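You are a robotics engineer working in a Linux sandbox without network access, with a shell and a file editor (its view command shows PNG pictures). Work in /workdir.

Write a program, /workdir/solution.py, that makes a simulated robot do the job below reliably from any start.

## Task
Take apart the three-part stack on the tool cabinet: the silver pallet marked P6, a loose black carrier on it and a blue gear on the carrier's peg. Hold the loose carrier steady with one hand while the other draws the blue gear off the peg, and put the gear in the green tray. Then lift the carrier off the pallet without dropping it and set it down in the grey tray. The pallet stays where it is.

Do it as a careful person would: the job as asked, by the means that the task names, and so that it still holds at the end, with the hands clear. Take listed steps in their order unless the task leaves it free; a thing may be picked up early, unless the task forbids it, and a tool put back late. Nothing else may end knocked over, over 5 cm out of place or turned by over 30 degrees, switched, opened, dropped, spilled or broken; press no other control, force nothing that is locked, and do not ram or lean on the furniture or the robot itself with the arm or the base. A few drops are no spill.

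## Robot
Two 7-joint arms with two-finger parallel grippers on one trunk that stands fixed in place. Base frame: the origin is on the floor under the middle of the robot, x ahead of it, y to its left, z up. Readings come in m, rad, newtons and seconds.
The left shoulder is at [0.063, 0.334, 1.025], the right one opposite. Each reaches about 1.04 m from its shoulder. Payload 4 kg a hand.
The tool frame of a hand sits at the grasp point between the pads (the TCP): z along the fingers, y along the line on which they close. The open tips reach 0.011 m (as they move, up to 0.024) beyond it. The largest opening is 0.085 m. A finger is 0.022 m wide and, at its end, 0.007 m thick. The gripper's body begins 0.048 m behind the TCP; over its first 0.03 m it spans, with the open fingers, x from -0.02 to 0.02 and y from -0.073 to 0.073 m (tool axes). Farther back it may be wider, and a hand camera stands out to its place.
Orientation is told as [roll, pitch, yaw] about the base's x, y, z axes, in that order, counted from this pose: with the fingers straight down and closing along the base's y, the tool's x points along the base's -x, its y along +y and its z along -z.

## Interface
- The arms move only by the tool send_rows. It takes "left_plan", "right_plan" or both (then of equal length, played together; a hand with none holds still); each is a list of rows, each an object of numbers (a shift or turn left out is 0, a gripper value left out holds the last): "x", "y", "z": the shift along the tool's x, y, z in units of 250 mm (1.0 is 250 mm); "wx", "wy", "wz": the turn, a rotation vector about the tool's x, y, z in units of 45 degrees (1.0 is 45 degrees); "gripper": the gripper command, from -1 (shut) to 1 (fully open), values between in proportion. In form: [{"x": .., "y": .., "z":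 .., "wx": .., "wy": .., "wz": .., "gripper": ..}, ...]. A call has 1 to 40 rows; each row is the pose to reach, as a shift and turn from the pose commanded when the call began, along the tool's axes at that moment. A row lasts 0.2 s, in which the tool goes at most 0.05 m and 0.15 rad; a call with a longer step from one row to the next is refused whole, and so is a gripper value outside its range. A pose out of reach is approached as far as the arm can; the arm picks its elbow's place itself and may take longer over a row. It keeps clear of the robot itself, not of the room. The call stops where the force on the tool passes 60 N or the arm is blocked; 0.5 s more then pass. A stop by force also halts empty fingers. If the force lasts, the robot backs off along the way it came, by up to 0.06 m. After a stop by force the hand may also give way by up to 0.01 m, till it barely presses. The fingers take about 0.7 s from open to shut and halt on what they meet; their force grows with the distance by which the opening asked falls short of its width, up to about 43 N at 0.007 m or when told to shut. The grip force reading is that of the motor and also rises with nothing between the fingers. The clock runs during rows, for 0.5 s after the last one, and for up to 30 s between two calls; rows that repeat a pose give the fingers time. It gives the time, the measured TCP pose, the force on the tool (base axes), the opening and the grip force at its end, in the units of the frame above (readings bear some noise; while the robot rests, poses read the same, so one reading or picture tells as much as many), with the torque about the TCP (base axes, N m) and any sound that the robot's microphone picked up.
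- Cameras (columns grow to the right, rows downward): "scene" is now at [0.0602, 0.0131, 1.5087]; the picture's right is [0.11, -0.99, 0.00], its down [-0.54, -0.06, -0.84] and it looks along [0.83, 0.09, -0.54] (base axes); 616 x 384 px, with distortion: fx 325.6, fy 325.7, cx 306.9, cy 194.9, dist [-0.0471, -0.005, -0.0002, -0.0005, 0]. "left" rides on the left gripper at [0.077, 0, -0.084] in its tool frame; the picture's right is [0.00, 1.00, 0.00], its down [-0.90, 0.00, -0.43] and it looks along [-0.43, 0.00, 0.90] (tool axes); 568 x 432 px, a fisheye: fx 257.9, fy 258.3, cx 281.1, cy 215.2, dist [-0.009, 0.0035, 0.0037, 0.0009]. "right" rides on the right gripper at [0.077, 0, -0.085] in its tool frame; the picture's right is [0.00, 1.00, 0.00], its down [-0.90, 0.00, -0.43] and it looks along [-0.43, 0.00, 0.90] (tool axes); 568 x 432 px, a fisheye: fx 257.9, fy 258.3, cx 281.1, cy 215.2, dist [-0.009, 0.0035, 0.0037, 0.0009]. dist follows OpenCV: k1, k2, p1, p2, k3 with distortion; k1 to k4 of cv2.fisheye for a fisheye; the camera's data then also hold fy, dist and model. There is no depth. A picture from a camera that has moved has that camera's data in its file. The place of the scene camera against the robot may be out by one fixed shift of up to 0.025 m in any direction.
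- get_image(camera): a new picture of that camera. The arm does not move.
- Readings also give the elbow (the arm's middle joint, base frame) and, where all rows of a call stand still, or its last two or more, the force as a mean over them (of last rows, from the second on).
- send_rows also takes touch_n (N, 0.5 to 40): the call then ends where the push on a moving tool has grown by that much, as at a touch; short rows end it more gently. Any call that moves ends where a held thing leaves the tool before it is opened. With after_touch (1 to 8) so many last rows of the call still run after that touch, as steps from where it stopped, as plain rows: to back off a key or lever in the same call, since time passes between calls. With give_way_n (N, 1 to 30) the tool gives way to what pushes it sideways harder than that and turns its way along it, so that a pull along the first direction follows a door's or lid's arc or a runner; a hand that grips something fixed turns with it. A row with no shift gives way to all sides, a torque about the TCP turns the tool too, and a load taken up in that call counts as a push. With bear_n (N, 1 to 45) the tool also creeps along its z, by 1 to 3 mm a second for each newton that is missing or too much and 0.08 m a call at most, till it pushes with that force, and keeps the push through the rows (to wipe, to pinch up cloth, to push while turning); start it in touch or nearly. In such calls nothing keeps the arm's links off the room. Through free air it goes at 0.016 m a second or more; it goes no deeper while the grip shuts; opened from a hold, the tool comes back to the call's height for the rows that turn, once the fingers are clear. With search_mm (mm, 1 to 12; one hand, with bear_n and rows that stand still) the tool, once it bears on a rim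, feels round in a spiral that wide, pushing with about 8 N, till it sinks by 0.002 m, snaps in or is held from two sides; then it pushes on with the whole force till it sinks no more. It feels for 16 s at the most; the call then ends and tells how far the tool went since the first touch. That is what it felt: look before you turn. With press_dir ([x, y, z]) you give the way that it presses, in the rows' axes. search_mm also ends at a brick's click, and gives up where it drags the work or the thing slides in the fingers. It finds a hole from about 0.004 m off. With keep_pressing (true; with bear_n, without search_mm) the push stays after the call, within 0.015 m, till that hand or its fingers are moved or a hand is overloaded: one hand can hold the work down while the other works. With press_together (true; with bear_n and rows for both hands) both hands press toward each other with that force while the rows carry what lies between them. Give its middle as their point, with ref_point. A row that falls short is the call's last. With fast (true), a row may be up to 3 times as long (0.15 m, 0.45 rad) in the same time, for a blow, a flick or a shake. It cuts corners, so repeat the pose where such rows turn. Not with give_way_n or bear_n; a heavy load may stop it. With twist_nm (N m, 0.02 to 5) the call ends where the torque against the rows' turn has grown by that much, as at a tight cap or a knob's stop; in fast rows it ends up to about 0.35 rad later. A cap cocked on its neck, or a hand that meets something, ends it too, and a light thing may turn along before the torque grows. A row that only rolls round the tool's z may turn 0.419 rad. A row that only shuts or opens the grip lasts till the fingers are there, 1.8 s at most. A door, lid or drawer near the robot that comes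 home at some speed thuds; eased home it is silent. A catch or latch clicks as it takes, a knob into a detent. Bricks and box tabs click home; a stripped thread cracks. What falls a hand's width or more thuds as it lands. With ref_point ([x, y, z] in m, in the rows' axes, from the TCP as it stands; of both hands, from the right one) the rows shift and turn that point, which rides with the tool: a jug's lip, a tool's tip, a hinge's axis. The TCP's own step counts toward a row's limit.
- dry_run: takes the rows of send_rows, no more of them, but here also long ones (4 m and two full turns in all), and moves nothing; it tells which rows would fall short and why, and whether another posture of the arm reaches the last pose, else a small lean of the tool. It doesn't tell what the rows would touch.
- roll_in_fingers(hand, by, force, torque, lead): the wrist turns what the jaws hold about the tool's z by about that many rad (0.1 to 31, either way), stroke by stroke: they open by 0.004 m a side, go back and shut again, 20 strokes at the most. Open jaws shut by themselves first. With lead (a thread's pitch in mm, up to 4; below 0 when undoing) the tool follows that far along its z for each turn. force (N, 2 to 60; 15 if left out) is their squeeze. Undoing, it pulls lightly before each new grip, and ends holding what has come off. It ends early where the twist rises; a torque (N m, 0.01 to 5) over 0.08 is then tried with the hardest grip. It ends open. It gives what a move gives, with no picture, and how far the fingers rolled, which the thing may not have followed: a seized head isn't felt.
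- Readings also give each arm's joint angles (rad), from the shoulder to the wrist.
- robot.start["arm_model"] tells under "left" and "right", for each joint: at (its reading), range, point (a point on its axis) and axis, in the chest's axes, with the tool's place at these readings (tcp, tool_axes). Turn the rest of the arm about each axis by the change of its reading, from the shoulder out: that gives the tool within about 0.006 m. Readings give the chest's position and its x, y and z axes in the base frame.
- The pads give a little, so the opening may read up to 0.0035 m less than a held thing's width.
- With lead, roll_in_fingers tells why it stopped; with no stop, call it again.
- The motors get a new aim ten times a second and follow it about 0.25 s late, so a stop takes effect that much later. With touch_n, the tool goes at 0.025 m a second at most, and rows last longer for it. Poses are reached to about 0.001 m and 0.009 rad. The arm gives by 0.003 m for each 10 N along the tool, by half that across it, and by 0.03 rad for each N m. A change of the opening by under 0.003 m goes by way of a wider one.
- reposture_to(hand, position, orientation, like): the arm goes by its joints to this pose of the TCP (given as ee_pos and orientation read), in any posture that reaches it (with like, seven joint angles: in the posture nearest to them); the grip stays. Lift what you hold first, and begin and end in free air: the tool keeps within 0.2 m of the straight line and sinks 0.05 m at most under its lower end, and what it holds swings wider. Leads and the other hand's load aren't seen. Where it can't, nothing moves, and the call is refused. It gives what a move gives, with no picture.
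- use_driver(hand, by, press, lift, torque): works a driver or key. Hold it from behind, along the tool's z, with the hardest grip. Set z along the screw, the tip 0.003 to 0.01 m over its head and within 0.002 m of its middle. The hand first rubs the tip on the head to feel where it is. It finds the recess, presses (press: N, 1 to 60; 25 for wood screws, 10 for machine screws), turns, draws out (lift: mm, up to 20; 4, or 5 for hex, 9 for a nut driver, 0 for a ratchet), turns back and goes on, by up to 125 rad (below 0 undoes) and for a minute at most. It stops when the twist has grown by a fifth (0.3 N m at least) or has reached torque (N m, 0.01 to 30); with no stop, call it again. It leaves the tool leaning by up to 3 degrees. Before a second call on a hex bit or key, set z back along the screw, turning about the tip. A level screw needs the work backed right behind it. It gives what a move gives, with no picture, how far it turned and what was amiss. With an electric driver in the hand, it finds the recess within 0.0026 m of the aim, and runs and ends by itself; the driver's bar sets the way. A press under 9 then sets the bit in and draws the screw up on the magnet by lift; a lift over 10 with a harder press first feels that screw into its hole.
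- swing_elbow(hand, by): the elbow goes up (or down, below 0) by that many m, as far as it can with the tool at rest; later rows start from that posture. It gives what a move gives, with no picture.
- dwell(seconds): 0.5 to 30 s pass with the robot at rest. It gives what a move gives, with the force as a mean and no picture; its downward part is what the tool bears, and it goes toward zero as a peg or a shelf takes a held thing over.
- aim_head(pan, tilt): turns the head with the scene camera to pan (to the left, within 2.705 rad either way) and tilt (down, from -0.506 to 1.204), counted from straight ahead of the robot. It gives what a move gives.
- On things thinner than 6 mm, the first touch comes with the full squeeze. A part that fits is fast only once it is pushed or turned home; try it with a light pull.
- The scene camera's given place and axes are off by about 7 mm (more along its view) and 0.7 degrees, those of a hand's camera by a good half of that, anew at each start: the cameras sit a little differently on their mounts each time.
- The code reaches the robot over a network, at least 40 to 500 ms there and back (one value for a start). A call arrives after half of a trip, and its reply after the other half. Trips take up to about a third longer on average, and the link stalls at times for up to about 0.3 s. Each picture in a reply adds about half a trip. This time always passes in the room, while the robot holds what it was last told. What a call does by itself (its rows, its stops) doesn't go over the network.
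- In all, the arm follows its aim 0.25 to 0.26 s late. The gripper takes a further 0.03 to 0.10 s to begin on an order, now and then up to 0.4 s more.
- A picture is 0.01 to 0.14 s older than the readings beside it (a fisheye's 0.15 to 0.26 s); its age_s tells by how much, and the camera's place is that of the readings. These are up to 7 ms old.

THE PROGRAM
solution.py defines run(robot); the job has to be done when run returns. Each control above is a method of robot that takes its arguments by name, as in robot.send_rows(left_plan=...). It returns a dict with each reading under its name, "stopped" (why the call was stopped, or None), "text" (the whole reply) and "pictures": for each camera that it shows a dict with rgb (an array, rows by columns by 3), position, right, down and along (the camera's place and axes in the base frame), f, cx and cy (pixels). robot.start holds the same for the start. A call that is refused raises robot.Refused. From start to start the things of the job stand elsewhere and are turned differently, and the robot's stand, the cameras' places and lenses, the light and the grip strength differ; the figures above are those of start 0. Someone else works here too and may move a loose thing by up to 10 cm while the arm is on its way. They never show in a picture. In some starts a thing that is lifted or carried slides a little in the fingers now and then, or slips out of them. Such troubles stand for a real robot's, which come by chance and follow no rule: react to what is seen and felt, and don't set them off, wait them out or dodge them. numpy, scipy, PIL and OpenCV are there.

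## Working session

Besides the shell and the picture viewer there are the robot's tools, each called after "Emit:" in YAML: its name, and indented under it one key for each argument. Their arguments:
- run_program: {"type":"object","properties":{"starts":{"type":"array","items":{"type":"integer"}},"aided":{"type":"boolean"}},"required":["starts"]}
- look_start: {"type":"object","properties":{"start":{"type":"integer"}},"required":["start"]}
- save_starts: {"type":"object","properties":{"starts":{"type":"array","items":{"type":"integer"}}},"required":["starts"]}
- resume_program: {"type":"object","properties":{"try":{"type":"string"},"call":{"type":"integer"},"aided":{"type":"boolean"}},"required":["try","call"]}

Start 0 reads:
clock: 0.0
left_ee_pos: [0.3571, 0.1184, 1.2214]
left_orientation: [0.0, 0.0, 0.0]
left_force: [-0.5, 0.4, -0.3]
left_ft_torque: [0.01, -0.02, -0.03]
left_width: 0.085
left_finger_force: 0.0
left_joint angles: [0.59, 0.154, -0.031, 1.127, 0.005, 1.862, 2.52]
left_elbow: [0.1137, 0.2977, 1.442]
right_ee_pos: [0.3954, -0.235, 1.186]
right_orientation: [0.0, 0.0, 0.0]
right_force: [0.1, 1.1, 0.2]
right_ft_torque: [0.0, 0.01, -0.02]
right_width: 0.0854
right_finger_force: 0.0
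right_joint angles: [-0.686, 0.298, -1.354, 1.288, 0.298, 1.778, 2.546]
right_elbow: [0.1448, -0.4128, 1.4299]
chest position: [-0.0001, -0.0002, 1.0248]
chest axes: [[1.0, 0.0, 0.0], [0.0, 1.0, 0.0], [0.0, 0.0, 1.0]]
head pan, tilt: [0.112, 0.576]
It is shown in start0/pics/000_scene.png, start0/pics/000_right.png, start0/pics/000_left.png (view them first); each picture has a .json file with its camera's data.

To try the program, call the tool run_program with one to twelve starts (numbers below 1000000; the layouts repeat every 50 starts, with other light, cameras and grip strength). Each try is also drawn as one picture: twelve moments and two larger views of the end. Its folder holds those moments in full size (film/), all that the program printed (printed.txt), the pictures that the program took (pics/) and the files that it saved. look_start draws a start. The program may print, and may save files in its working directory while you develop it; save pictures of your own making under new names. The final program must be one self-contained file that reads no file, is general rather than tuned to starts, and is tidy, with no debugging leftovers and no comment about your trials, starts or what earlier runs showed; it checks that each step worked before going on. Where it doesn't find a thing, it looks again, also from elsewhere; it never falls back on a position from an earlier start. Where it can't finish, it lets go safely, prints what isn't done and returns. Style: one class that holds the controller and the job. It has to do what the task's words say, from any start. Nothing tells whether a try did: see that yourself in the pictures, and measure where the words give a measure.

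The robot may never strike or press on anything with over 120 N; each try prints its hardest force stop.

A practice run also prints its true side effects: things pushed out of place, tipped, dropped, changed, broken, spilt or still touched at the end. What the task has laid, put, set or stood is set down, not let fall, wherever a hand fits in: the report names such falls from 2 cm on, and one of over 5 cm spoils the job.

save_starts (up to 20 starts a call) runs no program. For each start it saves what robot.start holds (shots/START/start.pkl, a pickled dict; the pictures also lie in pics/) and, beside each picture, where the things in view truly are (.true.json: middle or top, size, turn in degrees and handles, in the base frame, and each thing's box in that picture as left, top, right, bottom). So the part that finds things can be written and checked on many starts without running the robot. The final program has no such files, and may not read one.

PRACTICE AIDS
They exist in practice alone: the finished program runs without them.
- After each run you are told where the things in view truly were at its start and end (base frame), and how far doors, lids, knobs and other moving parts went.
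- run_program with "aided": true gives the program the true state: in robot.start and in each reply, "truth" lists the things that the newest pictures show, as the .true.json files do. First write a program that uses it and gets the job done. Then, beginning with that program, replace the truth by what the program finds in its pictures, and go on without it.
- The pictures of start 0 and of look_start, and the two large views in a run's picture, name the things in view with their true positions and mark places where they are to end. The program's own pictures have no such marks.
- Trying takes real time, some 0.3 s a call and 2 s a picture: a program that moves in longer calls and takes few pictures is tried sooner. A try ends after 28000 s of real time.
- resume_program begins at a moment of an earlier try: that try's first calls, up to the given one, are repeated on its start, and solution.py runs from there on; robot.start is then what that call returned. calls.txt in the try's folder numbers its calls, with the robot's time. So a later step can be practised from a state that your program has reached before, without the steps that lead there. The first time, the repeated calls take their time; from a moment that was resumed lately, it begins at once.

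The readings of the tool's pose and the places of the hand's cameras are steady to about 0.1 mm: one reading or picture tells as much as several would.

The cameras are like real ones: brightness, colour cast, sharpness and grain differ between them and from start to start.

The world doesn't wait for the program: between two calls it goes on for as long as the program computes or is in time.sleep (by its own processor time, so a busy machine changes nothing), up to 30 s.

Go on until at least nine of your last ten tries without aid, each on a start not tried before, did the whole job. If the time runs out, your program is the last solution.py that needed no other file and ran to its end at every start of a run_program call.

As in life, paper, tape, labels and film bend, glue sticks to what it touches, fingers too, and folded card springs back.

```bash
cd /workdir; ls -laR . | head -50; cat start0/pics/*.json; nproc; free -g; python3 -c "import cv2, scipy, numpy; print(cv2.__version__, scipy.__version__, numpy.__version__)"
```

```text
.:
total 16
drwxr-xr-x  4 agent agent 4096 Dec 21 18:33 .
drwxr-xr-x 22 root  root  4096 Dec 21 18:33 ..
drwxr-xr-x  2 agent agent 4096 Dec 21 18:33 pics
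drwxr-xr-x  3 agent agent 4096 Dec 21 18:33 start0

./pics:
total 8
drwxr-xr-x 2 agent agent 4096 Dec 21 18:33 .
drwxr-xr-x 4 agent agent 4096 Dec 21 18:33 ..

./start0:
total 12
drwxr-xr-x 3 agent agent 4096 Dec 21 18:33 .
drwxr-xr-x 4 agent agent 4096 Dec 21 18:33 ..
drwxr-xr-x 2 agent agent 4096 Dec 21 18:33 pics

./start0/pics:
total 848
drwxr-xr-x 2 agent agent   4096 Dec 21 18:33 .
drwxr-xr-x 3 agent agent   4096 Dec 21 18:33 ..
-rw-r--r-- 1 agent agent    267 Jan  1  1970 000_left.json
-rw-r--r-- 1 agent agent 278557 Jan  1  1970 000_left.png
-rw-r--r-- 1 agent agent    270 Jan  1  1970 000_right.json
-rw-r--r-- 1 agent agent 269757 Jan  1  1970 000_right.png
-rw-r--r-- 1 agent agent    276 Jan  1  1970 000_scene.json
-rw-r--r-- 1 agent agent 292864 Jan  1  1970 000_scene.png
{"position": [0.2796, 0.1187, 1.3059], "right": [-0.0012, 1.0, 0.0], "down": [0.9025, 0.0011, 0.4307], "along": [0.4307, 0.0006, -0.9025], "f": 257.9, "cx": 281.1, "cy": 215.2, "fy": 258.3, "dist": [-0.009, 0.0035, 0.0037, 0.0009], "model": "fisheye", "age_s": 0.203}{"position": [0.3193, -0.2347, 1.2695], "right": [-0.0013, 1.0, 0.0003], "down": [0.9025, 0.001, 0.4307], "along": [0.4307, 0.0008, -0.9025], "f": 257.9, "cx": 281.1, "cy": 215.2, "fy": 258.3, "dist": [-0.009, 0.0035, 0.0037, 0.0009], "model": "fisheye", "age_s": 0.191}{"position": [0.0602, 0.0131, 1.5087], "right": [0.1121, -0.9937, 0.0], "down": [-0.5412, -0.061, -0.8387], "along": [0.8334, 0.094, -0.5446], "f": 325.6, "cx": 306.9, "cy": 194.9, "fy": 325.7, "dist": [-0.0471, -0.005, -0.0002, -0.0005, 0], "model": "radial", "age_s": 0.028}2
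               total        used        free      shared  buff/cache   available
Mem:               3           0           3           0           0           3
Swap:              0           0           0
4.12.0 1.16.1 2.3.5
```

View /workdir/start0/pics/000_scene.png

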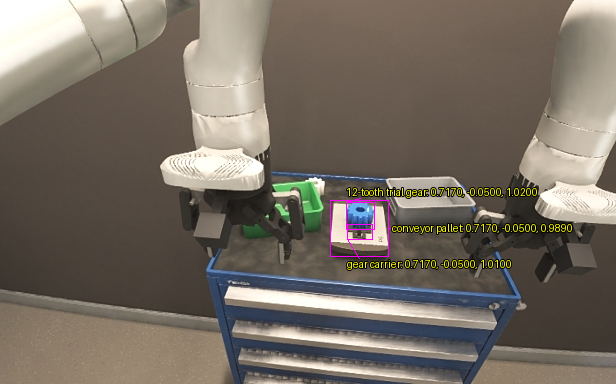

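View /workdir/start0/pics/000_right.png

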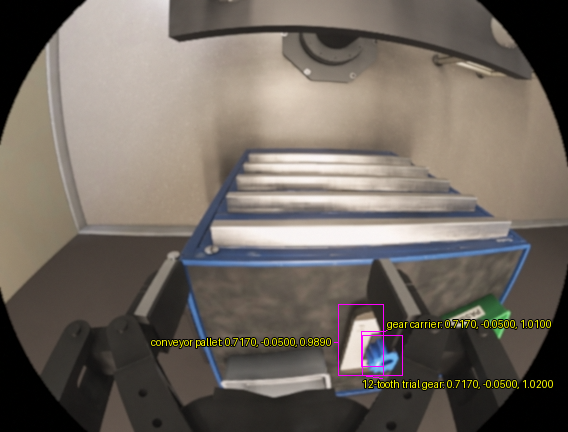

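View /workdir/start0/pics/000_left.png

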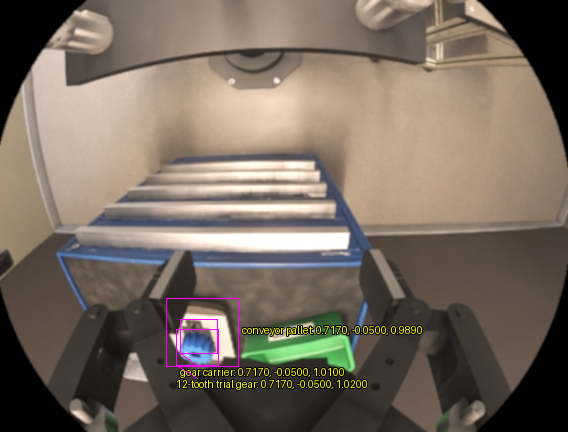

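Emit:
save_starts:
  starts: [0,1,2,3,4,5,6,7,8,9,10,11,12,13,14,15,16,17,18,19]

```text
shots/0: start.pkl, pics/000_scene.true.json, pics/000_right.true.json, pics/000_left.true.json
shots/1: start.pkl, pics/000_scene.true.json, pics/000_right.true.json, pics/000_left.true.json
shots/2: start.pkl, pics/000_scene.true.json, pics/000_right.true.json, pics/000_left.true.json
shots/3: start.pkl, pics/000_scene.true.json, pics/000_right.true.json, pics/000_left.true.json
shots/4: start.pkl, pics/000_scene.true.json, pics/000_right.true.json, pics/000_left.true.json
shots/5: start.pkl, pics/000_scene.true.json, pics/000_right.true.json, pics/000_left.true.json
shots/6: start.pkl, pics/000_scene.true.json, pics/000_right.true.json, pics/000_left.true.json
shots/7: start.pkl, pics/000_scene.true.json, pics/000_right.true.json, pics/000_left.true.json
shots/8: start.pkl, pics/000_scene.true.json, pics/000_right.true.json, pics/000_left.true.json
shots/9: start.pkl, pics/000_scene.true.json, pics/000_right.true.json, pics/000_left.true.json
shots/10: start.pkl, pics/000_scene.true.json, pics/000_right.true.json, pics/000_left.true.json
shots/11: start.pkl, pics/000_scene.true.json, pics/000_right.true.json, pics/000_left.true.json
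shots/12: start.pkl, pics/000_scene.true.json, pics/000_right.true.json, pics/000_left.true.json
shots/13: start.pkl, pics/000_scene.true.json, pics/000_right.true.json, pics/000_left.true.json
shots/14: start.pkl, pics/000_scene.true.json, pics/000_right.true.json, pics/000_left.true.json
shots/15: start.pkl, pics/000_scene.true.json, pics/000_right.true.json, pics/000_left.true.json
shots/16: start.pkl, pics/000_scene.true.json, pics/000_right.true.json, pics/000_left.true.json
shots/17: start.pkl, pics/000_scene.true.json, pics/000_right.true.json, pics/000_left.true.json
shots/18: start.pkl, pics/000_scene.true.json, pics/000_right.true.json, pics/000_left.true.json
shots/19: start.pkl, pics/000_scene.true.json, pics/000_right.true.json, pics/000_left.true.json
```

```bash
cd /workdir; ls shots/0 shots/0/pics; cat shots/0/pics/000_scene.true.json; echo; python3 -c "
import pickle
d=pickle.load(open('shots/0/start.pkl','rb'))
for k,v in d.items():
    if k=='pictures':
        for c,p in v.items(): print(c,{a:(b if a!='rgb' else b.shape) for a,b in p.items()})
    else: print(k,repr(v))
"
```

```text
shots/0:
pics
start.pkl

shots/0/pics:
000_left.json
000_left.png
000_left.true.json
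000_right.json
000_right.png
000_right.true.json
000_scene.json
000_scene.png
000_scene.true.json
{"time_s": 0.0, "things": [{"name": "gear carrier", "centre": [0.717, -0.05, 1.01], "size": [0.126, 0.06, 0.025], "yaw": 0.0, "tilt": 0, "foot_top_z": [0.997, 1.022], "box": [347, 224, 372, 239]}, {"name": "12-tooth trial gear", "centre": [0.717, -0.05, 1.02], "size": [0.068, 0.068, 0.037], "yaw": 0.0, "tilt": 0, "foot_top_z": [1.002, 1.039], "box": [346, 202, 374, 229]}, {"name": "conveyor pallet", "centre": [0.717, -0.05, 0.989], "size": [0.202, 0.135, 0.058], "yaw": 0.0, "tilt": 0, "foot_top_z": [0.96, 1.018], "box": [330, 200, 388, 256]}]}
stopped None
text 'clock: 0.0\nleft_ee_pos: [0.3571, 0.1184, 1.2214]\nleft_orientation: [0.0, 0.0, 0.0]\nleft_force: [-0.5, 0.4, -0.3]\nleft_ft_torque: [0.01, -0.02, -0.03]\nleft_width: 0.085\nleft_finger_force: 0.0\nleft_joint angles: [0.59, 0.154, -0.031, 1.127, 0.005, 1.862, 2.52]\nleft_elbow: [0.1137, 0.2977, 1.442]\nright_ee_pos: [0.3954, -0.235, 1.186]\nright_orientation: [0.0, 0.0, 0.0]\nright_force: [0.1, 1.1, 0.2]\nright_ft_torque: [0.0, 0.01, -0.02]\nright_width: 0.0854\nright_finger_force: 0.0\nright_joint angles: [-0.686, 0.298, -1.354, 1.288, 0.298, 1.778, 2.546]\nright_elbow: [0.1448, -0.4128, 1.4299]\nchest position: [-0.0001, -0.0002, 1.0248]\nchest axes: [[1.0, 0.0, 0.0], [0.0, 1.0, 0.0], [0.0, 0.0, 1.0]]\nhead pan, tilt: [0.112, 0.576]'
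clock 0.0
left_ee_pos [0.3571, 0.1184, 1.2214]
left_orientation [0.0, 0.0, 0.0]
left_force [-0.5, 0.4, -0.3]
left_ft_torque [0.01, -0.02, -0.03]
left_width 0.085
left_finger_force 0.0
left_joint angles [0.59, 0.154, -0.031, 1.127, 0.005, 1.862, 2.52]
left_elbow [0.1137, 0.2977, 1.442]
right_ee_pos [0.3954, -0.235, 1.186]
right_orientation [0.0, 0.0, 0.0]
right_force [0.1, 1.1, 0.2]
right_ft_torque [0.0, 0.01, -0.02]
right_width 0.0854
right_finger_force 0.0
right_joint angles [-0.686, 0.298, -1.354, 1.288, 0.298, 1.778, 2.546]
right_elbow [0.1448, -0.4128, 1.4299]
chest position [-0.0001, -0.0002, 1.0248]
chest axes [[1.0, 0.0, 0.0], [0.0, 1.0, 0.0], [0.0, 0.0, 1.0]]
head pan, tilt [0.112, 0.576]
scene {'position': array([0.0602, 0.0131, 1.5087]), 'right': array([ 0.1121, -0.9937,  0.    ]), 'down': array([-0.5412, -0.061 , -0.8387]), 'along': array([ 0.8334,  0.094 , -0.5446]), 'f': 325.6, 'cx': 306.9, 'cy': 194.9, 'fy': 325.7, 'dist': array([-0.0471, -0.005 , -0.0002, -0.0005,  0.    ]), 'model': 'radial', 'age_s': 0.028, 'rgb': (384, 616, 3)}
right {'position': array([ 0.3193, -0.2347,  1.2695]), 'right': array([-1.3e-03,  1.0e+00,  3.0e-04]), 'down': array([0.9025, 0.001 , 0.4307]), 'along': array([ 4.307e-01,  8.000e-04, -9.025e-01]), 'f': 257.9, 'cx': 281.1, 'cy': 215.2, 'fy': 258.3, 'dist': array([-0.009 ,  0.0035,  0.0037,  0.0009]), 'model': 'fisheye', 'age_s': 0.191, 'rgb': (432, 568, 3)}
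left {'position': array([0.2796, 0.1187, 1.3059]), 'right': array([-0.0012,  1.    ,  0.    ]), 'down': array([0.9025, 0.0011, 0.4307]), 'along': array([ 4.307e-01,  6.000e-04, -9.025e-01]), 'f': 257.9, 'cx': 281.1, 'cy': 215.2, 'fy': 258.3, 'dist': array([-0.009 ,  0.0035,  0.0037,  0.0009]), 'model': 'fisheye', 'age_s': 0.203, 'rgb': (432, 568, 3)}
arm_model {'left': {'at': [0.59062, 0.15272, -0.03194, 1.12713, 0.00524, 1.86139, 2.52078], 'range': [[-3.05433, 3.05433], [-2.19911, 2.19911], [-3.05433, 3.05433], [0.03491, 2.53073], [-3.05433, 3.05433], [-2.04204, 2.04204], [-3.05433, 3.05433]], 'point': [[0.06, 0.33, -0.1284], [0.063, 0.3345, 0.0], [0.0931, 0.3219, 0.2079], [0.116, 0.2989, 0.4159], [0.2747, 0.1776, 0.4757], [0.3572, 0.1184, 0.5061], [0.3571, 0.1183, 0.3386]], 'axis': [[0.0, 0.0, -1.0], [0.5569, 0.8306, 0.0], [0.1264, -0.0848, 0.9884], [0.5828, 0.8126, -0.0049], [0.7793, -0.5572, 0.2868], [0.5816, 0.8135, 0.0001], [0.0002, -0.0001, -1.0]], 'slides': [False, False, False, False, False, False, False], 'tcp': [0.3571, 0.1183, 0.1966], 'tool_axes': [[-1.0, -0.0001, -0.0002], [-0.0001, 1.0, -0.0001], [0.0002, -0.0001, -1.0]]}, 'right': {'at': [-0.68591, 0.29863, -1.3549, 1.28753, 0.29828, 1.77867, 2.54574], 'range': [[-3.05433, 3.05433], [-2.19911, 2.19911], [-3.05433, 3.05433], [0.03491, 2.53073], [-3.05433, 3.05433], [-2.04204, 2.04204], [-3.05433, 3.05433]], 'point': [[0.06, -0.33, -0.1284], [0.0566, -0.3342, 0.0], [0.1004, -0.3783, 0.2011], [0.1446, -0.4127, 0.404], [0.3096, -0.2934, 0.4489], [0.3953, -0.2351, 0.4707], [0.3952, -0.2349, 0.3033]], 'axis': [[0.0, 0.0, 1.0], [0.6334, 0.7738, 0.0], [-0.2276, 0.1863, -0.9558], [-0.5867, 0.7571, 0.2873], [-0.8098, -0.5492, -0.2066], [-0.5613, 0.8276, -0.0001], [-0.0002, 0.0, 1.0]], 'slides': [False, False, False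, False, False, False, False], 'tcp': [0.3953, -0.2349, 0.1612], 'tool_axes': [[-1.0, 0.0, -0.0002], [0.0, 1.0, 0.0], [0.0002, 0.0, -1.0]]}}
```

Emit:
save_starts:
  starts: [20,21,22,23,24,25,26,27,28,29]

```text
shots/20: start.pkl, pics/000_scene.true.json, pics/000_right.true.json, pics/000_left.true.json
shots/21: start.pkl, pics/000_scene.true.json, pics/000_right.true.json, pics/000_left.true.json
shots/22: start.pkl, pics/000_scene.true.json, pics/000_right.true.json, pics/000_left.true.json
shots/23: start.pkl, pics/000_scene.true.json, pics/000_right.true.json, pics/000_left.true.json
shots/24: start.pkl, pics/000_scene.true.json, pics/000_right.true.json, pics/000_left.true.json
shots/25: start.pkl, pics/000_scene.true.json, pics/000_right.true.json, pics/000_left.true.json
shots/26: start.pkl, pics/000_scene.true.json, pics/000_right.true.json, pics/000_left.true.json
shots/27: start.pkl, pics/000_scene.true.json, pics/000_right.true.json, pics/000_left.true.json
shots/28: start.pkl, pics/000_scene.true.json, pics/000_right.true.json, pics/000_left.true.json
shots/29: start.pkl, pics/000_scene.true.json, pics/000_right.true.json, pics/000_left.true.json
```

```bash
cd /workdir; cat > /tmp/ov.py <<'E'
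import pickle, json, numpy as np, cv2
ims=[]
for s in range(30):
    d=pickle.load(open(f'shots/{s}/start.pkl','rb'))
    th={}
    for c in ('scene','left','right'):
        for t in json.load(open(f'shots/{s}/pics/000_{c}.true.json'))['things']: th[t['name']]=t
    print(s, 'L',d['left_ee_pos'],'R',d['right_ee_pos'],d['head pan, tilt'], d['chest position'])
    for n,t in th.items(): print('    ',n,t['centre'],t['size'],t['yaw'],t['foot_top_z'])
    im=d['pictures']['scene']['rgb'].copy()
    cv2.putText(im,str(s),(5,370),0,1,(255,255,0),2)
    ims.append(im)
for k in range(0,30,9):
    g=ims[k:k+9]
    while len(g)<9: g.append(np.zeros_like(ims[0]))
    m=np.vstack([np.hstack(g[i:i+3]) for i in (0,3,6)])
    cv2.imwrite(f'/tmp/ov{k//9}.png',m[...,::-1])
E
python3 /tmp/ov.py
```

```text
0 L [0.3571, 0.1184, 1.2214] R [0.3954, -0.235, 1.186] [0.112, 0.576] [-0.0001, -0.0002, 1.0248]
     gear carrier [0.717, -0.05, 1.01] [0.126, 0.06, 0.025] 0.0 [0.997, 1.022]
     12-tooth trial gear [0.717, -0.05, 1.02] [0.068, 0.068, 0.037] 0.0 [1.002, 1.039]
     conveyor pallet [0.717, -0.05, 0.989] [0.202, 0.135, 0.058] 0.0 [0.96, 1.018]
1 L [0.3464, 0.1472, 1.186] R [0.3368, -0.168, 1.1858] [-0.038, 0.557] [0.0, -0.0, 1.0249]
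     gear carrier [0.8, -0.017, 1.01] [0.126, 0.06, 0.025] 0.0 [0.997, 1.022]
     12-tooth trial gear [0.8, -0.017, 1.02] [0.068, 0.068, 0.037] 0.0 [1.002, 1.039]Traceback (most recent call last):
  File "/tmp/ov.py", line 9, in <module>
    for n,t in th.items(): print('    ',n,t['centre'],t['size'],t['yaw'],t['foot_top_z'])
                                          ~^^^^^^^^^^
KeyError: 'centre'
```

View /tmp/ov0.png

```text
The path /tmp/ov0.png does not exist. Please provide a valid path.
```

```bash
cd /workdir; sed -i "s/print('    ',n,t\['centre'\],t\['size'\],t\['yaw'\],t\['foot_top_z'\])/print('    ',n,[v for k,v in t.items() if k not in ('name','box','tilt')])/" /tmp/ov.py; python3 /tmp/ov.py; cat shots/1/pics/000_scene.true.json
```

```text
0 L [0.3571, 0.1184, 1.2214] R [0.3954, -0.235, 1.186] [0.112, 0.576] [-0.0001, -0.0002, 1.0248]
     gear carrier [[0.717, -0.05, 1.01], [0.126, 0.06, 0.025], 0.0, [0.997, 1.022]]
     12-tooth trial gear [[0.717, -0.05, 1.02], [0.068, 0.068, 0.037], 0.0, [1.002, 1.039]]
     conveyor pallet [[0.717, -0.05, 0.989], [0.202, 0.135, 0.058], 0.0, [0.96, 1.018]]
1 L [0.3464, 0.1472, 1.186] R [0.3368, -0.168, 1.1858] [-0.038, 0.557] [0.0, -0.0, 1.0249]
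     gear carrier [[0.8, -0.017, 1.01], [0.126, 0.06, 0.025], 0.0, [0.997, 1.022]]
     12-tooth trial gear [[0.8, -0.017, 1.02], [0.068, 0.068, 0.037], 0.0, [1.002, 1.039]]
     good tray [[0.762, 0.19, 0.964], [0.192, 0.132], -129.0]
     regrind tray [[0.763, -0.209, 0.964], [0.132, 0.192], -118.0]
2 L [0.3389, 0.1633, 1.186] R [0.3329, -0.1749, 1.1861] [-0.199, 0.485] [-0.0002, 0.0001, 1.0247]
     gear carrier [[0.817, 0.0, 1.01], [0.126, 0.06, 0.025], 0.0, [0.997, 1.022]]
     12-tooth trial gear [[0.817, 0.0, 1.02], [0.068, 0.068, 0.037], 0.0, [1.002, 1.039]]
     regrind tray [[0.912, -0.203, 0.964], [0.132, 0.192], 111.0]
3 L [0.3627, 0.1003, 1.186] R [0.3889, -0.2452, 1.1862] [-0.134, 0.611] [-0.0001, -0.0001, 1.0249]
     gear carrier [[0.724, -0.05, 1.01], [0.126, 0.06, 0.025], 0.0, [0.997, 1.022]]
     12-tooth trial gear [[0.724, -0.05, 1.02], [0.068, 0.068, 0.037], 0.0, [1.002, 1.039]]
     regrind tray [[0.812, -0.268, 0.964], [0.132, 0.192], 60.0]
     passed-parts tray [[0.718, 0.163, 0.995], [0.2, 0.14, 0.07], -103.0, [0.96, 1.03]]
     conveyor pallet [[0.724, -0.05, 0.989], [0.202, 0.135, 0.058], 0.0, [0.96, 1.018]]
4 L [0.3628, 0.0994, 1.1858] R [0.3272, -0.1856, 1.2195] [-0.286, 0.646] [-0.0, -0.0, 1.0247]
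     gear carrier [[0.822, -0.05, 1.01], [0.126, 0.06, 0.025], 0.0, [0.997, 1.022]]
     12-tooth trial gear [[0.822, -0.05, 1.02], [0.068, 0.068, 0.037], 0.0, [1.002, 1.039]]
     good tray [[0.823, 0.142, 0.964], [0.192, 0.132], -177.0]
5 L [0.3406, 0.1597, 1.1859] R [0.343, -0.1545, 1.186] [-0.12, 0.74] [-0.0001, -0.0001, 1.0247]
     gear carrier [[0.8, 0.025, 1.01], [0.126, 0.06, 0.025], 0.0, [0.997, 1.022]]
     12-tooth trial gear [[0.8, 0.025, 1.02], [0.068, 0.068, 0.037], 0.0, [1.002, 1.039]]
     passed-parts tray [[0.708, 0.218, 0.995], [0.2, 0.14, 0.07], -99.0, [0.96, 1.03]]
6 L [0.3269, 0.1859, 1.1859] R [0.3632, -0.0988, 1.186] [-0.08, 0.806] [0.0001, -0.0, 1.0248]
     gear carrier [[0.75, 0.022, 1.01], [0.126, 0.06, 0.025], 0.0, [0.997, 1.022]]
     12-tooth trial gear [[0.75, 0.022, 1.02], [0.068, 0.068, 0.037], 0.0, [1.002, 1.039]]
     good tray [[0.649, 0.283, 0.964], [0.192, 0.132], -3.0]
     regrind tray [[0.715, -0.182, 0.995], [0.14, 0.2, 0.07], -101.0, [0.96, 1.03]]
     passed-parts tray [[0.649, 0.283, 0.995], [0.2, 0.14, 0.07], -3.0, [0.96, 1.03]]
7 L [0.3444, 0.1515, 1.1859] R [0.3528, -0.1305, 1.186] [0.138, 0.824] [-0.0001, -0.0, 1.0246]
     gear carrier [[0.727, 0.0, 1.01], [0.126, 0.06, 0.025], 0.0, [0.997, 1.022]]
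     12-tooth trial gear [[0.727, 0.0, 1.02], [0.068, 0.068, 0.037], 0.0, [1.002, 1.039]]
     passed-parts tray [[0.712, 0.22, 0.995], [0.2, 0.14, 0.07], 83.0, [0.96, 1.03]]
     conveyor pallet [[0.727, 0.0, 0.989], [0.202, 0.135, 0.058], 0.0, [0.96, 1.018]]
8 L [0.3493, 0.1392, 1.1858] R [0.3378, -0.1655, 1.186] [-0.171, 0.586] [0.0, 0.0001, 1.0249]
     gear carrier [[0.79, -0.05, 1.01], [0.126, 0.06, 0.025], 0.0, [0.997, 1.022]]
     12-tooth trial gear [[0.79, -0.05, 1.02], [0.068, 0.068, 0.037], 0.0, [1.002, 1.039]]
9 L [0.3501, 0.1377, 1.186] R [0.3661, -0.0862, 1.1861] [0.255, 0.559] [-0.0, -0.0, 1.0249]
     gear carrier [[0.762, 0.05, 1.01], [0.126, 0.06, 0.025], 0.0, [0.997, 1.022]]
     12-tooth trial gear [[0.762, 0.05, 1.02], [0.068, 0.068, 0.037], 0.0, [1.002, 1.039]]
     regrind tray [[0.717, -0.138, 0.995], [0.14, 0.2, 0.07], -81.0, [0.96, 1.03]]
10 L [0.3438, 0.1529, 1.1858] R [0.3448, -0.1498, 1.1861] [0.175, 0.766] [-0.0001, 0.0, 1.0249]
     gear carrier [[0.735, 0.05, 1.01], [0.126, 0.06, 0.025], 0.0, [0.997, 1.022]]
     12-tooth trial gear [[0.735, 0.05, 1.02], [0.068, 0.068, 0.037], 0.0, [1.002, 1.039]]
     regrind tray [[0.803, -0.149, 0.964], [0.132, 0.192], 50.0]
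11 L [0.3625, 0.1011, 1.1858] R [0.3949, -0.2359, 1.1863] [-0.044, 0.672] [0.0001, 0.0002, 1.025]
     gear carrier [[0.724, -0.05, 1.01], [0.126, 0.06, 0.025], 0.0, [0.997, 1.022]]
     12-tooth trial gear [[0.724, -0.05, 1.02], [0.068, 0.068, 0.037], 0.0, [1.002, 1.039]]
     good tray [[0.735, 0.202, 0.964], [0.192, 0.132], -3.0]
     regrind tray [[0.75, -0.256, 0.995], [0.14, 0.2, 0.07], -82.0, [0.96, 1.03]]
     conveyor pallet [[0.724, -0.05, 0.989], [0.202, 0.135, 0.058], 0.0, [0.96, 1.018]]
     passed-parts tray [[0.735, 0.202, 0.995], [0.2, 0.14, 0.07], -3.0, [0.96, 1.03]]
12 L [0.3254, 0.1887, 1.2135] R [0.3469, -0.1449, 1.186] [-0.175, 0.414] [-0.0001, -0.0001, 1.0247]
     gear carrier [[0.781, 0.05, 1.01], [0.126, 0.06, 0.025], 0.0, [0.997, 1.022]]
     12-tooth trial gear [[0.781, 0.05, 1.02], [0.068, 0.068, 0.037], 0.0, [1.002, 1.039]]
     good tray [[0.793, 0.253, 0.964], [0.192, 0.132], -175.0]
13 L [0.3444, 0.1518, 1.186] R [0.3554, -0.1234, 1.186] [-0.086, 0.447] [-0.0001, -0.0, 1.0249]
     gear carrier [[0.736, 0.05, 1.01], [0.126, 0.06, 0.025], 0.0, [0.997, 1.022]]
     12-tooth trial gear [[0.736, 0.05, 1.02], [0.068, 0.068, 0.037], 0.0, [1.002, 1.039]]
     good tray [[0.706, 0.28, 0.964], [0.192, 0.132], 0.0]
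     regrind tray [[0.687, -0.155, 0.995], [0.14, 0.2, 0.07], -4.0, [0.96, 1.03]]
     passed-parts tray [[0.706, 0.28, 0.995], [0.2, 0.14, 0.07], 0.0, [0.96, 1.03]]
14 L [0.3533, 0.1297, 1.2129] R [0.3416, -0.1579, 1.2062] [-0.201, 0.648] [0.0001, -0.0001, 1.0248]
     gear carrier [[0.765, 0.0, 1.01], [0.126, 0.06, 0.025], 0.0, [0.997, 1.022]]
     12-tooth trial gear [[0.765, 0.0, 1.02], [0.068, 0.068, 0.037], 0.0, [1.002, 1.039]]
     good tray [[0.75, 0.206, 0.964], [0.192, 0.132], 11.0]
     regrind tray [[0.817, -0.164, 0.964], [0.132, 0.192], 87.0]
15 L [0.3377, 0.1657, 1.1859] R [0.3593, -0.1116, 1.1858] [-0.072, 0.661] [0.0001, -0.0001, 1.0248]
     gear carrier [[0.765, 0.0, 1.01], [0.126, 0.06, 0.025], 0.0, [0.997, 1.022]]
     12-tooth trial gear [[0.765, 0.0, 1.02], [0.068, 0.068, 0.037], 0.0, [1.002, 1.039]]
     good tray [[0.739, 0.206, 0.964], [0.192, 0.132], 157.0]
16 L [0.3576, 0.1168, 1.186] R [0.3545, -0.1261, 1.2067] [-0.093, 0.731] [-0.0002, 0.0001, 1.0249]
     gear carrier [[0.744, 0.0, 1.01], [0.126, 0.06, 0.025], 0.0, [0.997, 1.022]]
     12-tooth trial gear [[0.744, 0.0, 1.02], [0.068, 0.068, 0.037], 0.0, [1.002, 1.039]]
     passed-parts tray [[0.727, 0.213, 0.995], [0.2, 0.14, 0.07], 85.0, [0.96, 1.03]]
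17 L [0.3557, 0.123, 1.186] R [0.3258, -0.1875, 1.186] [0.028, 0.73] [0.0, -0.0001, 1.0248]
     gear carrier [[0.8, -0.018, 1.01], [0.126, 0.06, 0.025], 0.0, [0.997, 1.022]]
     12-tooth trial gear [[0.8, -0.018, 1.02], [0.068, 0.068, 0.037], 0.0, [1.002, 1.039]]
     regrind tray [[0.748, -0.244, 0.964], [0.132, 0.192], -62.0]
18 L [0.3431, 0.1544, 1.1862] R [0.3442, -0.1523, 1.1859] [0.026, 0.421] [-0.0, -0.0001, 1.0249]
     gear carrier [[0.725, -0.05, 1.01], [0.126, 0.06, 0.025], 0.0, [0.997, 1.022]]
     12-tooth trial gear [[0.725, -0.05, 1.02], [0.068, 0.068, 0.037], 0.0, [1.002, 1.039]]
     good tray [[0.822, 0.205, 0.964], [0.192, 0.132], -177.0]
     conveyor pallet [[0.725, -0.05, 0.989], [0.202, 0.135, 0.058], 0.0, [0.96, 1.018]]
19 L [0.3657, 0.0885, 1.1859] R [0.3399, -0.1614, 1.186] [0.005, 0.557] [-0.0, -0.0001, 1.0247]
     gear carrier [[0.733, -0.05, 1.01], [0.126, 0.06, 0.025], 0.0, [0.997, 1.022]]
     12-tooth trial gear [[0.733, -0.05, 1.02], [0.068, 0.068, 0.037], 0.0, [1.002, 1.039]]
     good tray [[0.725, 0.147, 0.964], [0.192, 0.132], -22.0]
     regrind tray [[0.811, -0.272, 0.964], [0.132, 0.192], -116.0]
     passed-parts tray [[0.725, 0.147, 0.995], [0.2, 0.14, 0.07], -22.0, [0.96, 1.03]]
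     conveyor pallet [[0.733, -0.05, 0.989], [0.202, 0.135, 0.058], 0.0, [0.96, 1.018]]
20 L [0.3592, 0.1122, 1.1859] R [0.3473, -0.1448, 1.186] [-0.222, 0.66] [-0.0001, 0.0001, 1.0249]
     gear carrier [[0.818, -0.05, 1.01], [0.126, 0.06, 0.025], 0.0, [0.997, 1.022]]
     12-tooth trial gear [[0.818, -0.05, 1.02], [0.068, 0.068, 0.037], 0.0, [1.002, 1.039]]
21 L [0.342, 0.1567, 1.186] R [0.3623, -0.1004, 1.1858] [0.154, 0.506] [0.0002, 0.0002, 1.0247]
     gear carrier [[0.828, 0.05, 1.01], [0.126, 0.06, 0.025], 0.0, [0.997, 1.022]]
     12-tooth trial gear [[0.828, 0.05, 1.02], [0.068, 0.068, 0.037], 0.0, [1.002, 1.039]]
     regrind tray [[0.75, -0.155, 0.995], [0.14, 0.2, 0.07], -107.0, [0.96, 1.03]]
22 L [0.3253, 0.189, 1.1859] R [0.3658, -0.0875, 1.1859] [0.0, 0.579] [0.0001, -0.0, 1.0248]
     gear carrier [[0.85, 0.08, 1.01], [0.126, 0.06, 0.025], 0.0, [0.997, 1.022]]
     12-tooth trial gear [[0.85, 0.08, 1.02], [0.068, 0.068, 0.037], 0.0, [1.002, 1.039]]
     good tray [[0.807, 0.277, 0.964], [0.192, 0.132], 6.0]
     regrind tray [[0.839, -0.088, 0.964], [0.132, 0.192], -93.0]
23 L [0.3531, 0.1298, 1.1859] R [0.3401, -0.1607, 1.1862] [0.014, 0.63] [0.0, 0.0001, 1.0249]
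     gear carrier [[0.729, 0.0, 1.01], [0.126, 0.06, 0.025], 0.0, [0.997, 1.022]]
     12-tooth trial gear [[0.729, 0.0, 1.02], [0.068, 0.068, 0.037], 0.0, [1.002, 1.039]]
     passed-parts tray [[0.729, 0.203, 0.995], [0.2, 0.14, 0.07], 20.0, [0.96, 1.03]]
     regrind tray [[0.724, -0.204, 0.995], [0.14, 0.2, 0.07], -40.0, [0.96, 1.03]]
     conveyor pallet [[0.729, 0.0, 0.989], [0.202, 0.135, 0.058], 0.0, [0.96, 1.018]]
24 L [0.3476, 0.1439, 1.1861] R [0.3296, -0.1813, 1.2068] [-0.162, 0.63] [0.0002, 0.0, 1.0248]
     gear carrier [[0.8, -0.022, 1.01], [0.126, 0.06, 0.025], 0.0, [0.997, 1.022]]
     12-tooth trial gear [[0.8, -0.022, 1.02], [0.068, 0.068, 0.037], 0.0, [1.002, 1.039]]
25 L [0.3662, 0.086, 1.186] R [0.3462, -0.1471, 1.1859] [-0.243, 0.801] [0.0001, -0.0001, 1.0248]
     gear carrier [[0.785, -0.05, 1.01], [0.126, 0.06, 0.025], 0.0, [0.997, 1.022]]
     12-tooth trial gear [[0.785, -0.05, 1.02], [0.068, 0.068, 0.037], 0.0, [1.002, 1.039]]
26 L [0.3592, 0.1118, 1.186] R [0.3332, -0.1744, 1.186] [0.127, 0.817] [-0.0, -0.0001, 1.0249]
     gear carrier [[0.8, -0.028, 1.01], [0.126, 0.06, 0.025], 0.0, [0.997, 1.022]]
     12-tooth trial gear [[0.8, -0.028, 1.02], [0.068, 0.068, 0.037], 0.0, [1.002, 1.039]]
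     good tray [[0.727, 0.183, 0.964], [0.192, 0.132], 162.0]
     regrind tray [[0.77, -0.258, 0.964], [0.132, 0.192], 90.0]
     passed-parts tray [[0.727, 0.183, 0.995], [0.2, 0.14, 0.07], 162.0, [0.96, 1.03]]
27 L [0.3316, 0.178, 1.1861] R [0.3465, -0.1461, 1.1859] [-0.12, 0.77] [0.0, -0.0, 1.0247]
     gear carrier [[0.777, 0.05, 1.01], [0.126, 0.06, 0.025], 0.0, [0.997, 1.022]]
     12-tooth trial gear [[0.777, 0.05, 1.02], [0.068, 0.068, 0.037], 0.0, [1.002, 1.039]]
     good tray [[0.706, 0.232, 0.964], [0.192, 0.132], 167.0]
     regrind tray [[0.66, -0.131, 0.995], [0.14, 0.2, 0.07], -83.0, [0.96, 1.03]]
     passed-parts tray [[0.706, 0.232, 0.995], [0.2, 0.14, 0.07], 167.0, [0.96, 1.03]]
28 L [0.3405, 0.16, 1.1859] R [0.3391, -0.1629, 1.212] [-0.188, 0.698] [-0.0001, 0.0, 1.0248]
     gear carrier [[0.8, 0.033, 1.01], [0.126, 0.06, 0.025], 0.0, [0.997, 1.022]]
     12-tooth trial gear [[0.8, 0.033, 1.02], [0.068, 0.068, 0.037], 0.0, [1.002, 1.039]]
     good tray [[0.749, 0.216, 0.964], [0.192, 0.132], 178.0]
     regrind tray [[0.674, -0.208, 0.995], [0.14, 0.2, 0.07], 4.0, [0.96, 1.03]]
29 L [0.3601, 0.1091, 1.2067] R [0.3328, -0.1748, 1.2151] [-0.162, 0.51] [0.0001, -0.0, 1.0246]
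     gear carrier [[0.721, -0.05, 1.01], [0.126, 0.06, 0.025], 0.0, [0.997, 1.022]]
     12-tooth trial gear [[0.721, -0.05, 1.02], [0.068, 0.068, 0.037], 0.0, [1.002, 1.039]]
     good tray [[0.748, 0.109, 0.964], [0.192, 0.132], 178.0]
     passed-parts tray [[0.748, 0.109, 0.995], [0.2, 0.14, 0.07], 178.0, [0.96, 1.03]]
{"time_s": 0.0, "things": [{"name": "gear carrier", "centre": [0.8, -0.017, 1.01], "size": [0.126, 0.06, 0.025], "yaw": 0.0, "tilt": 0, "foot_top_z": [0.997, 1.022], "box": [285, 216, 307, 229]}, {"name": "12-tooth trial gear", "centre": [0.8, -0.017, 1.02], "size": [0.068, 0.068, 0.037], "yaw": 0.0, "tilt": 0, "foot_top_z": [1.002, 1.039], "box": [284, 197, 308, 221]}, {"name": "good tray", "top": [0.762, 0.19, 0.964], "size": [0.192, 0.132], "yaw": -129.0}, {"name": "regrind tray", "top": [0.763, -0.209, 0.964], "size": [0.132, 0.192], "yaw": -118.0}]}
```

View /tmp/ov0.png

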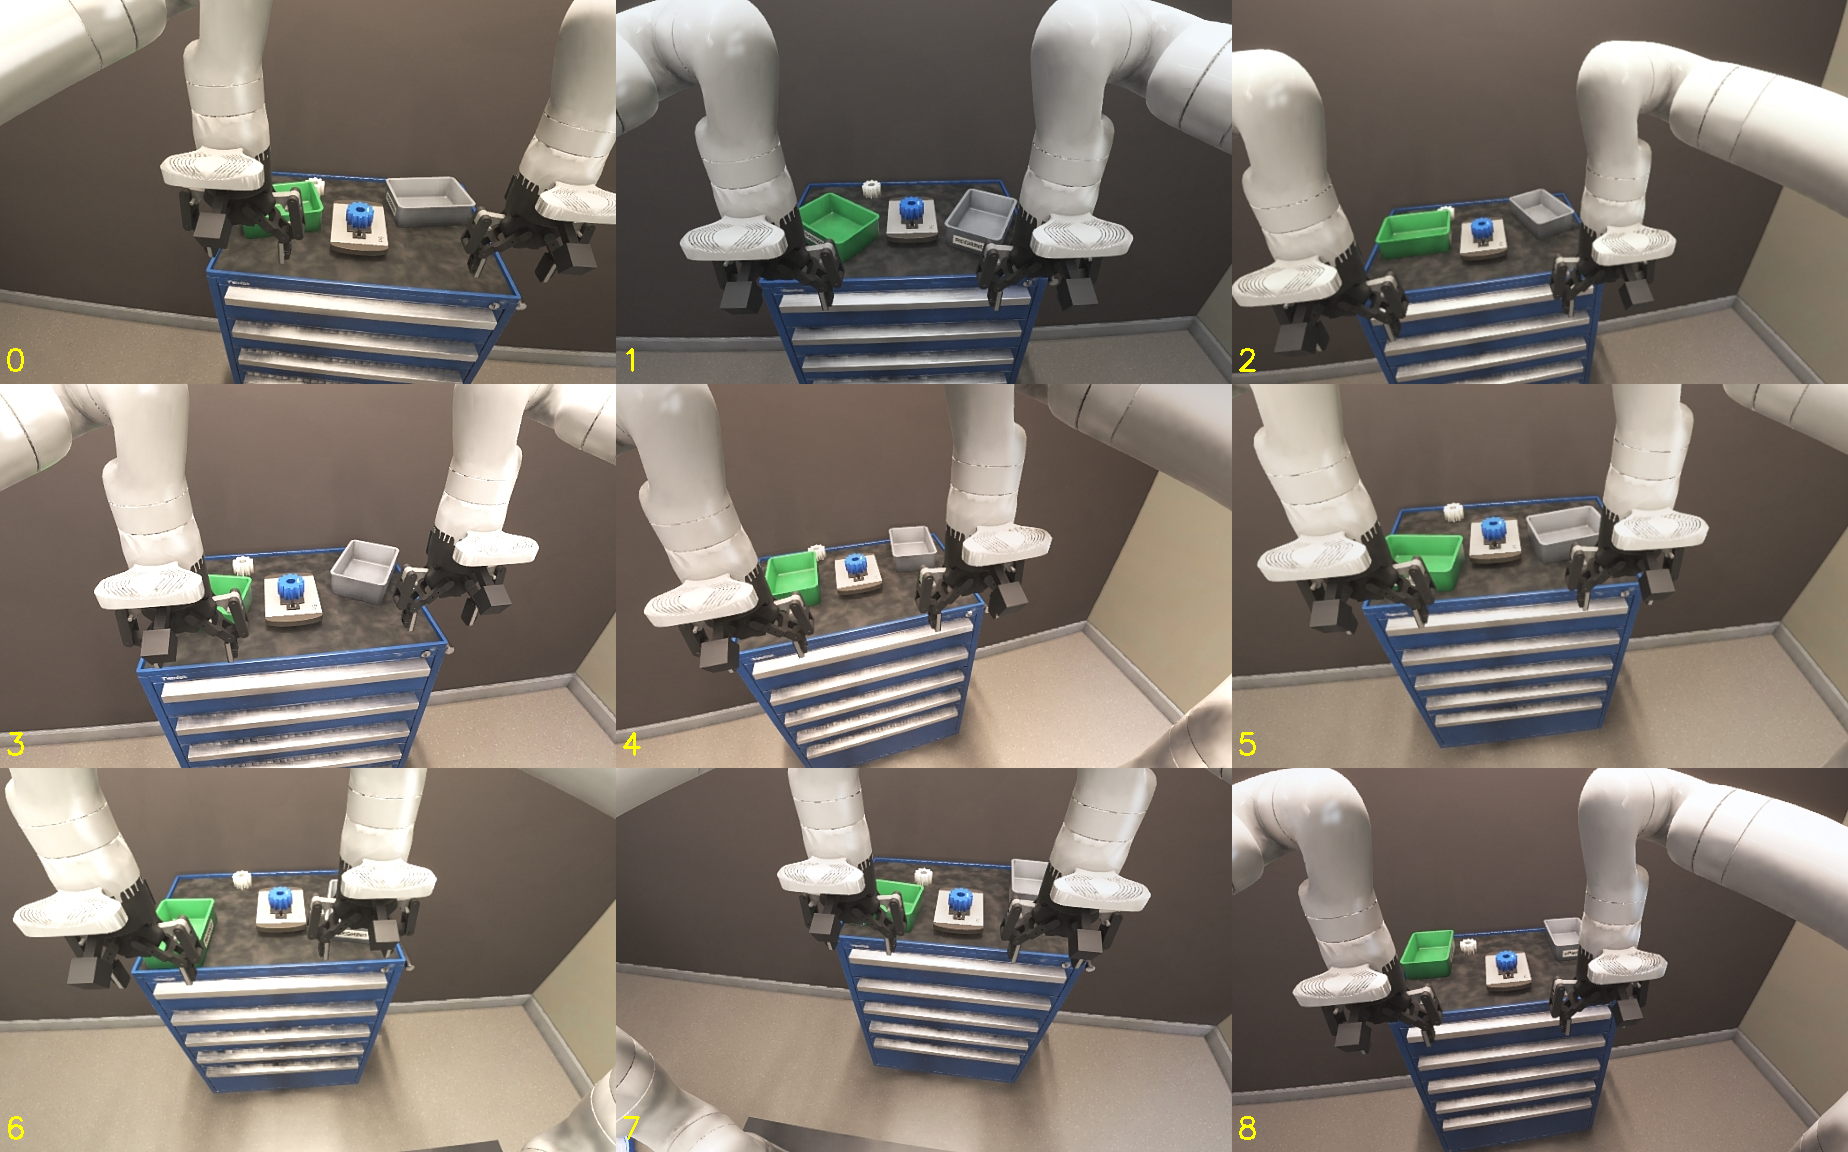

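```bash
cd /workdir; cat > /tmp/z.py <<'E'
import pickle, json, numpy as np, cv2
ims=[]
for s in [0,3,7,11,23,29]:
    d=pickle.load(open(f'shots/{s}/start.pkl','rb'))
    t=[t for t in json.load(open(f'shots/{s}/pics/000_scene.true.json'))['things'] if t['name']=='gear carrier'][0]
    b=t['box']; cx=(b[0]+b[2])//2; cy=(b[1]+b[3])//2
    im=d['pictures']['scene']['rgb'][cy-40:cy+35,cx-40:cx+40]
    ims.append(cv2.resize(im,None,fx=7,fy=7,interpolation=cv2.INTER_CUBIC))
cv2.imwrite('/tmp/z.png',np.vstack([np.hstack(ims[:3]),np.hstack(ims[3:])])[...,::-1])
E
python3 /tmp/z.py
```

```text
(no output)
```

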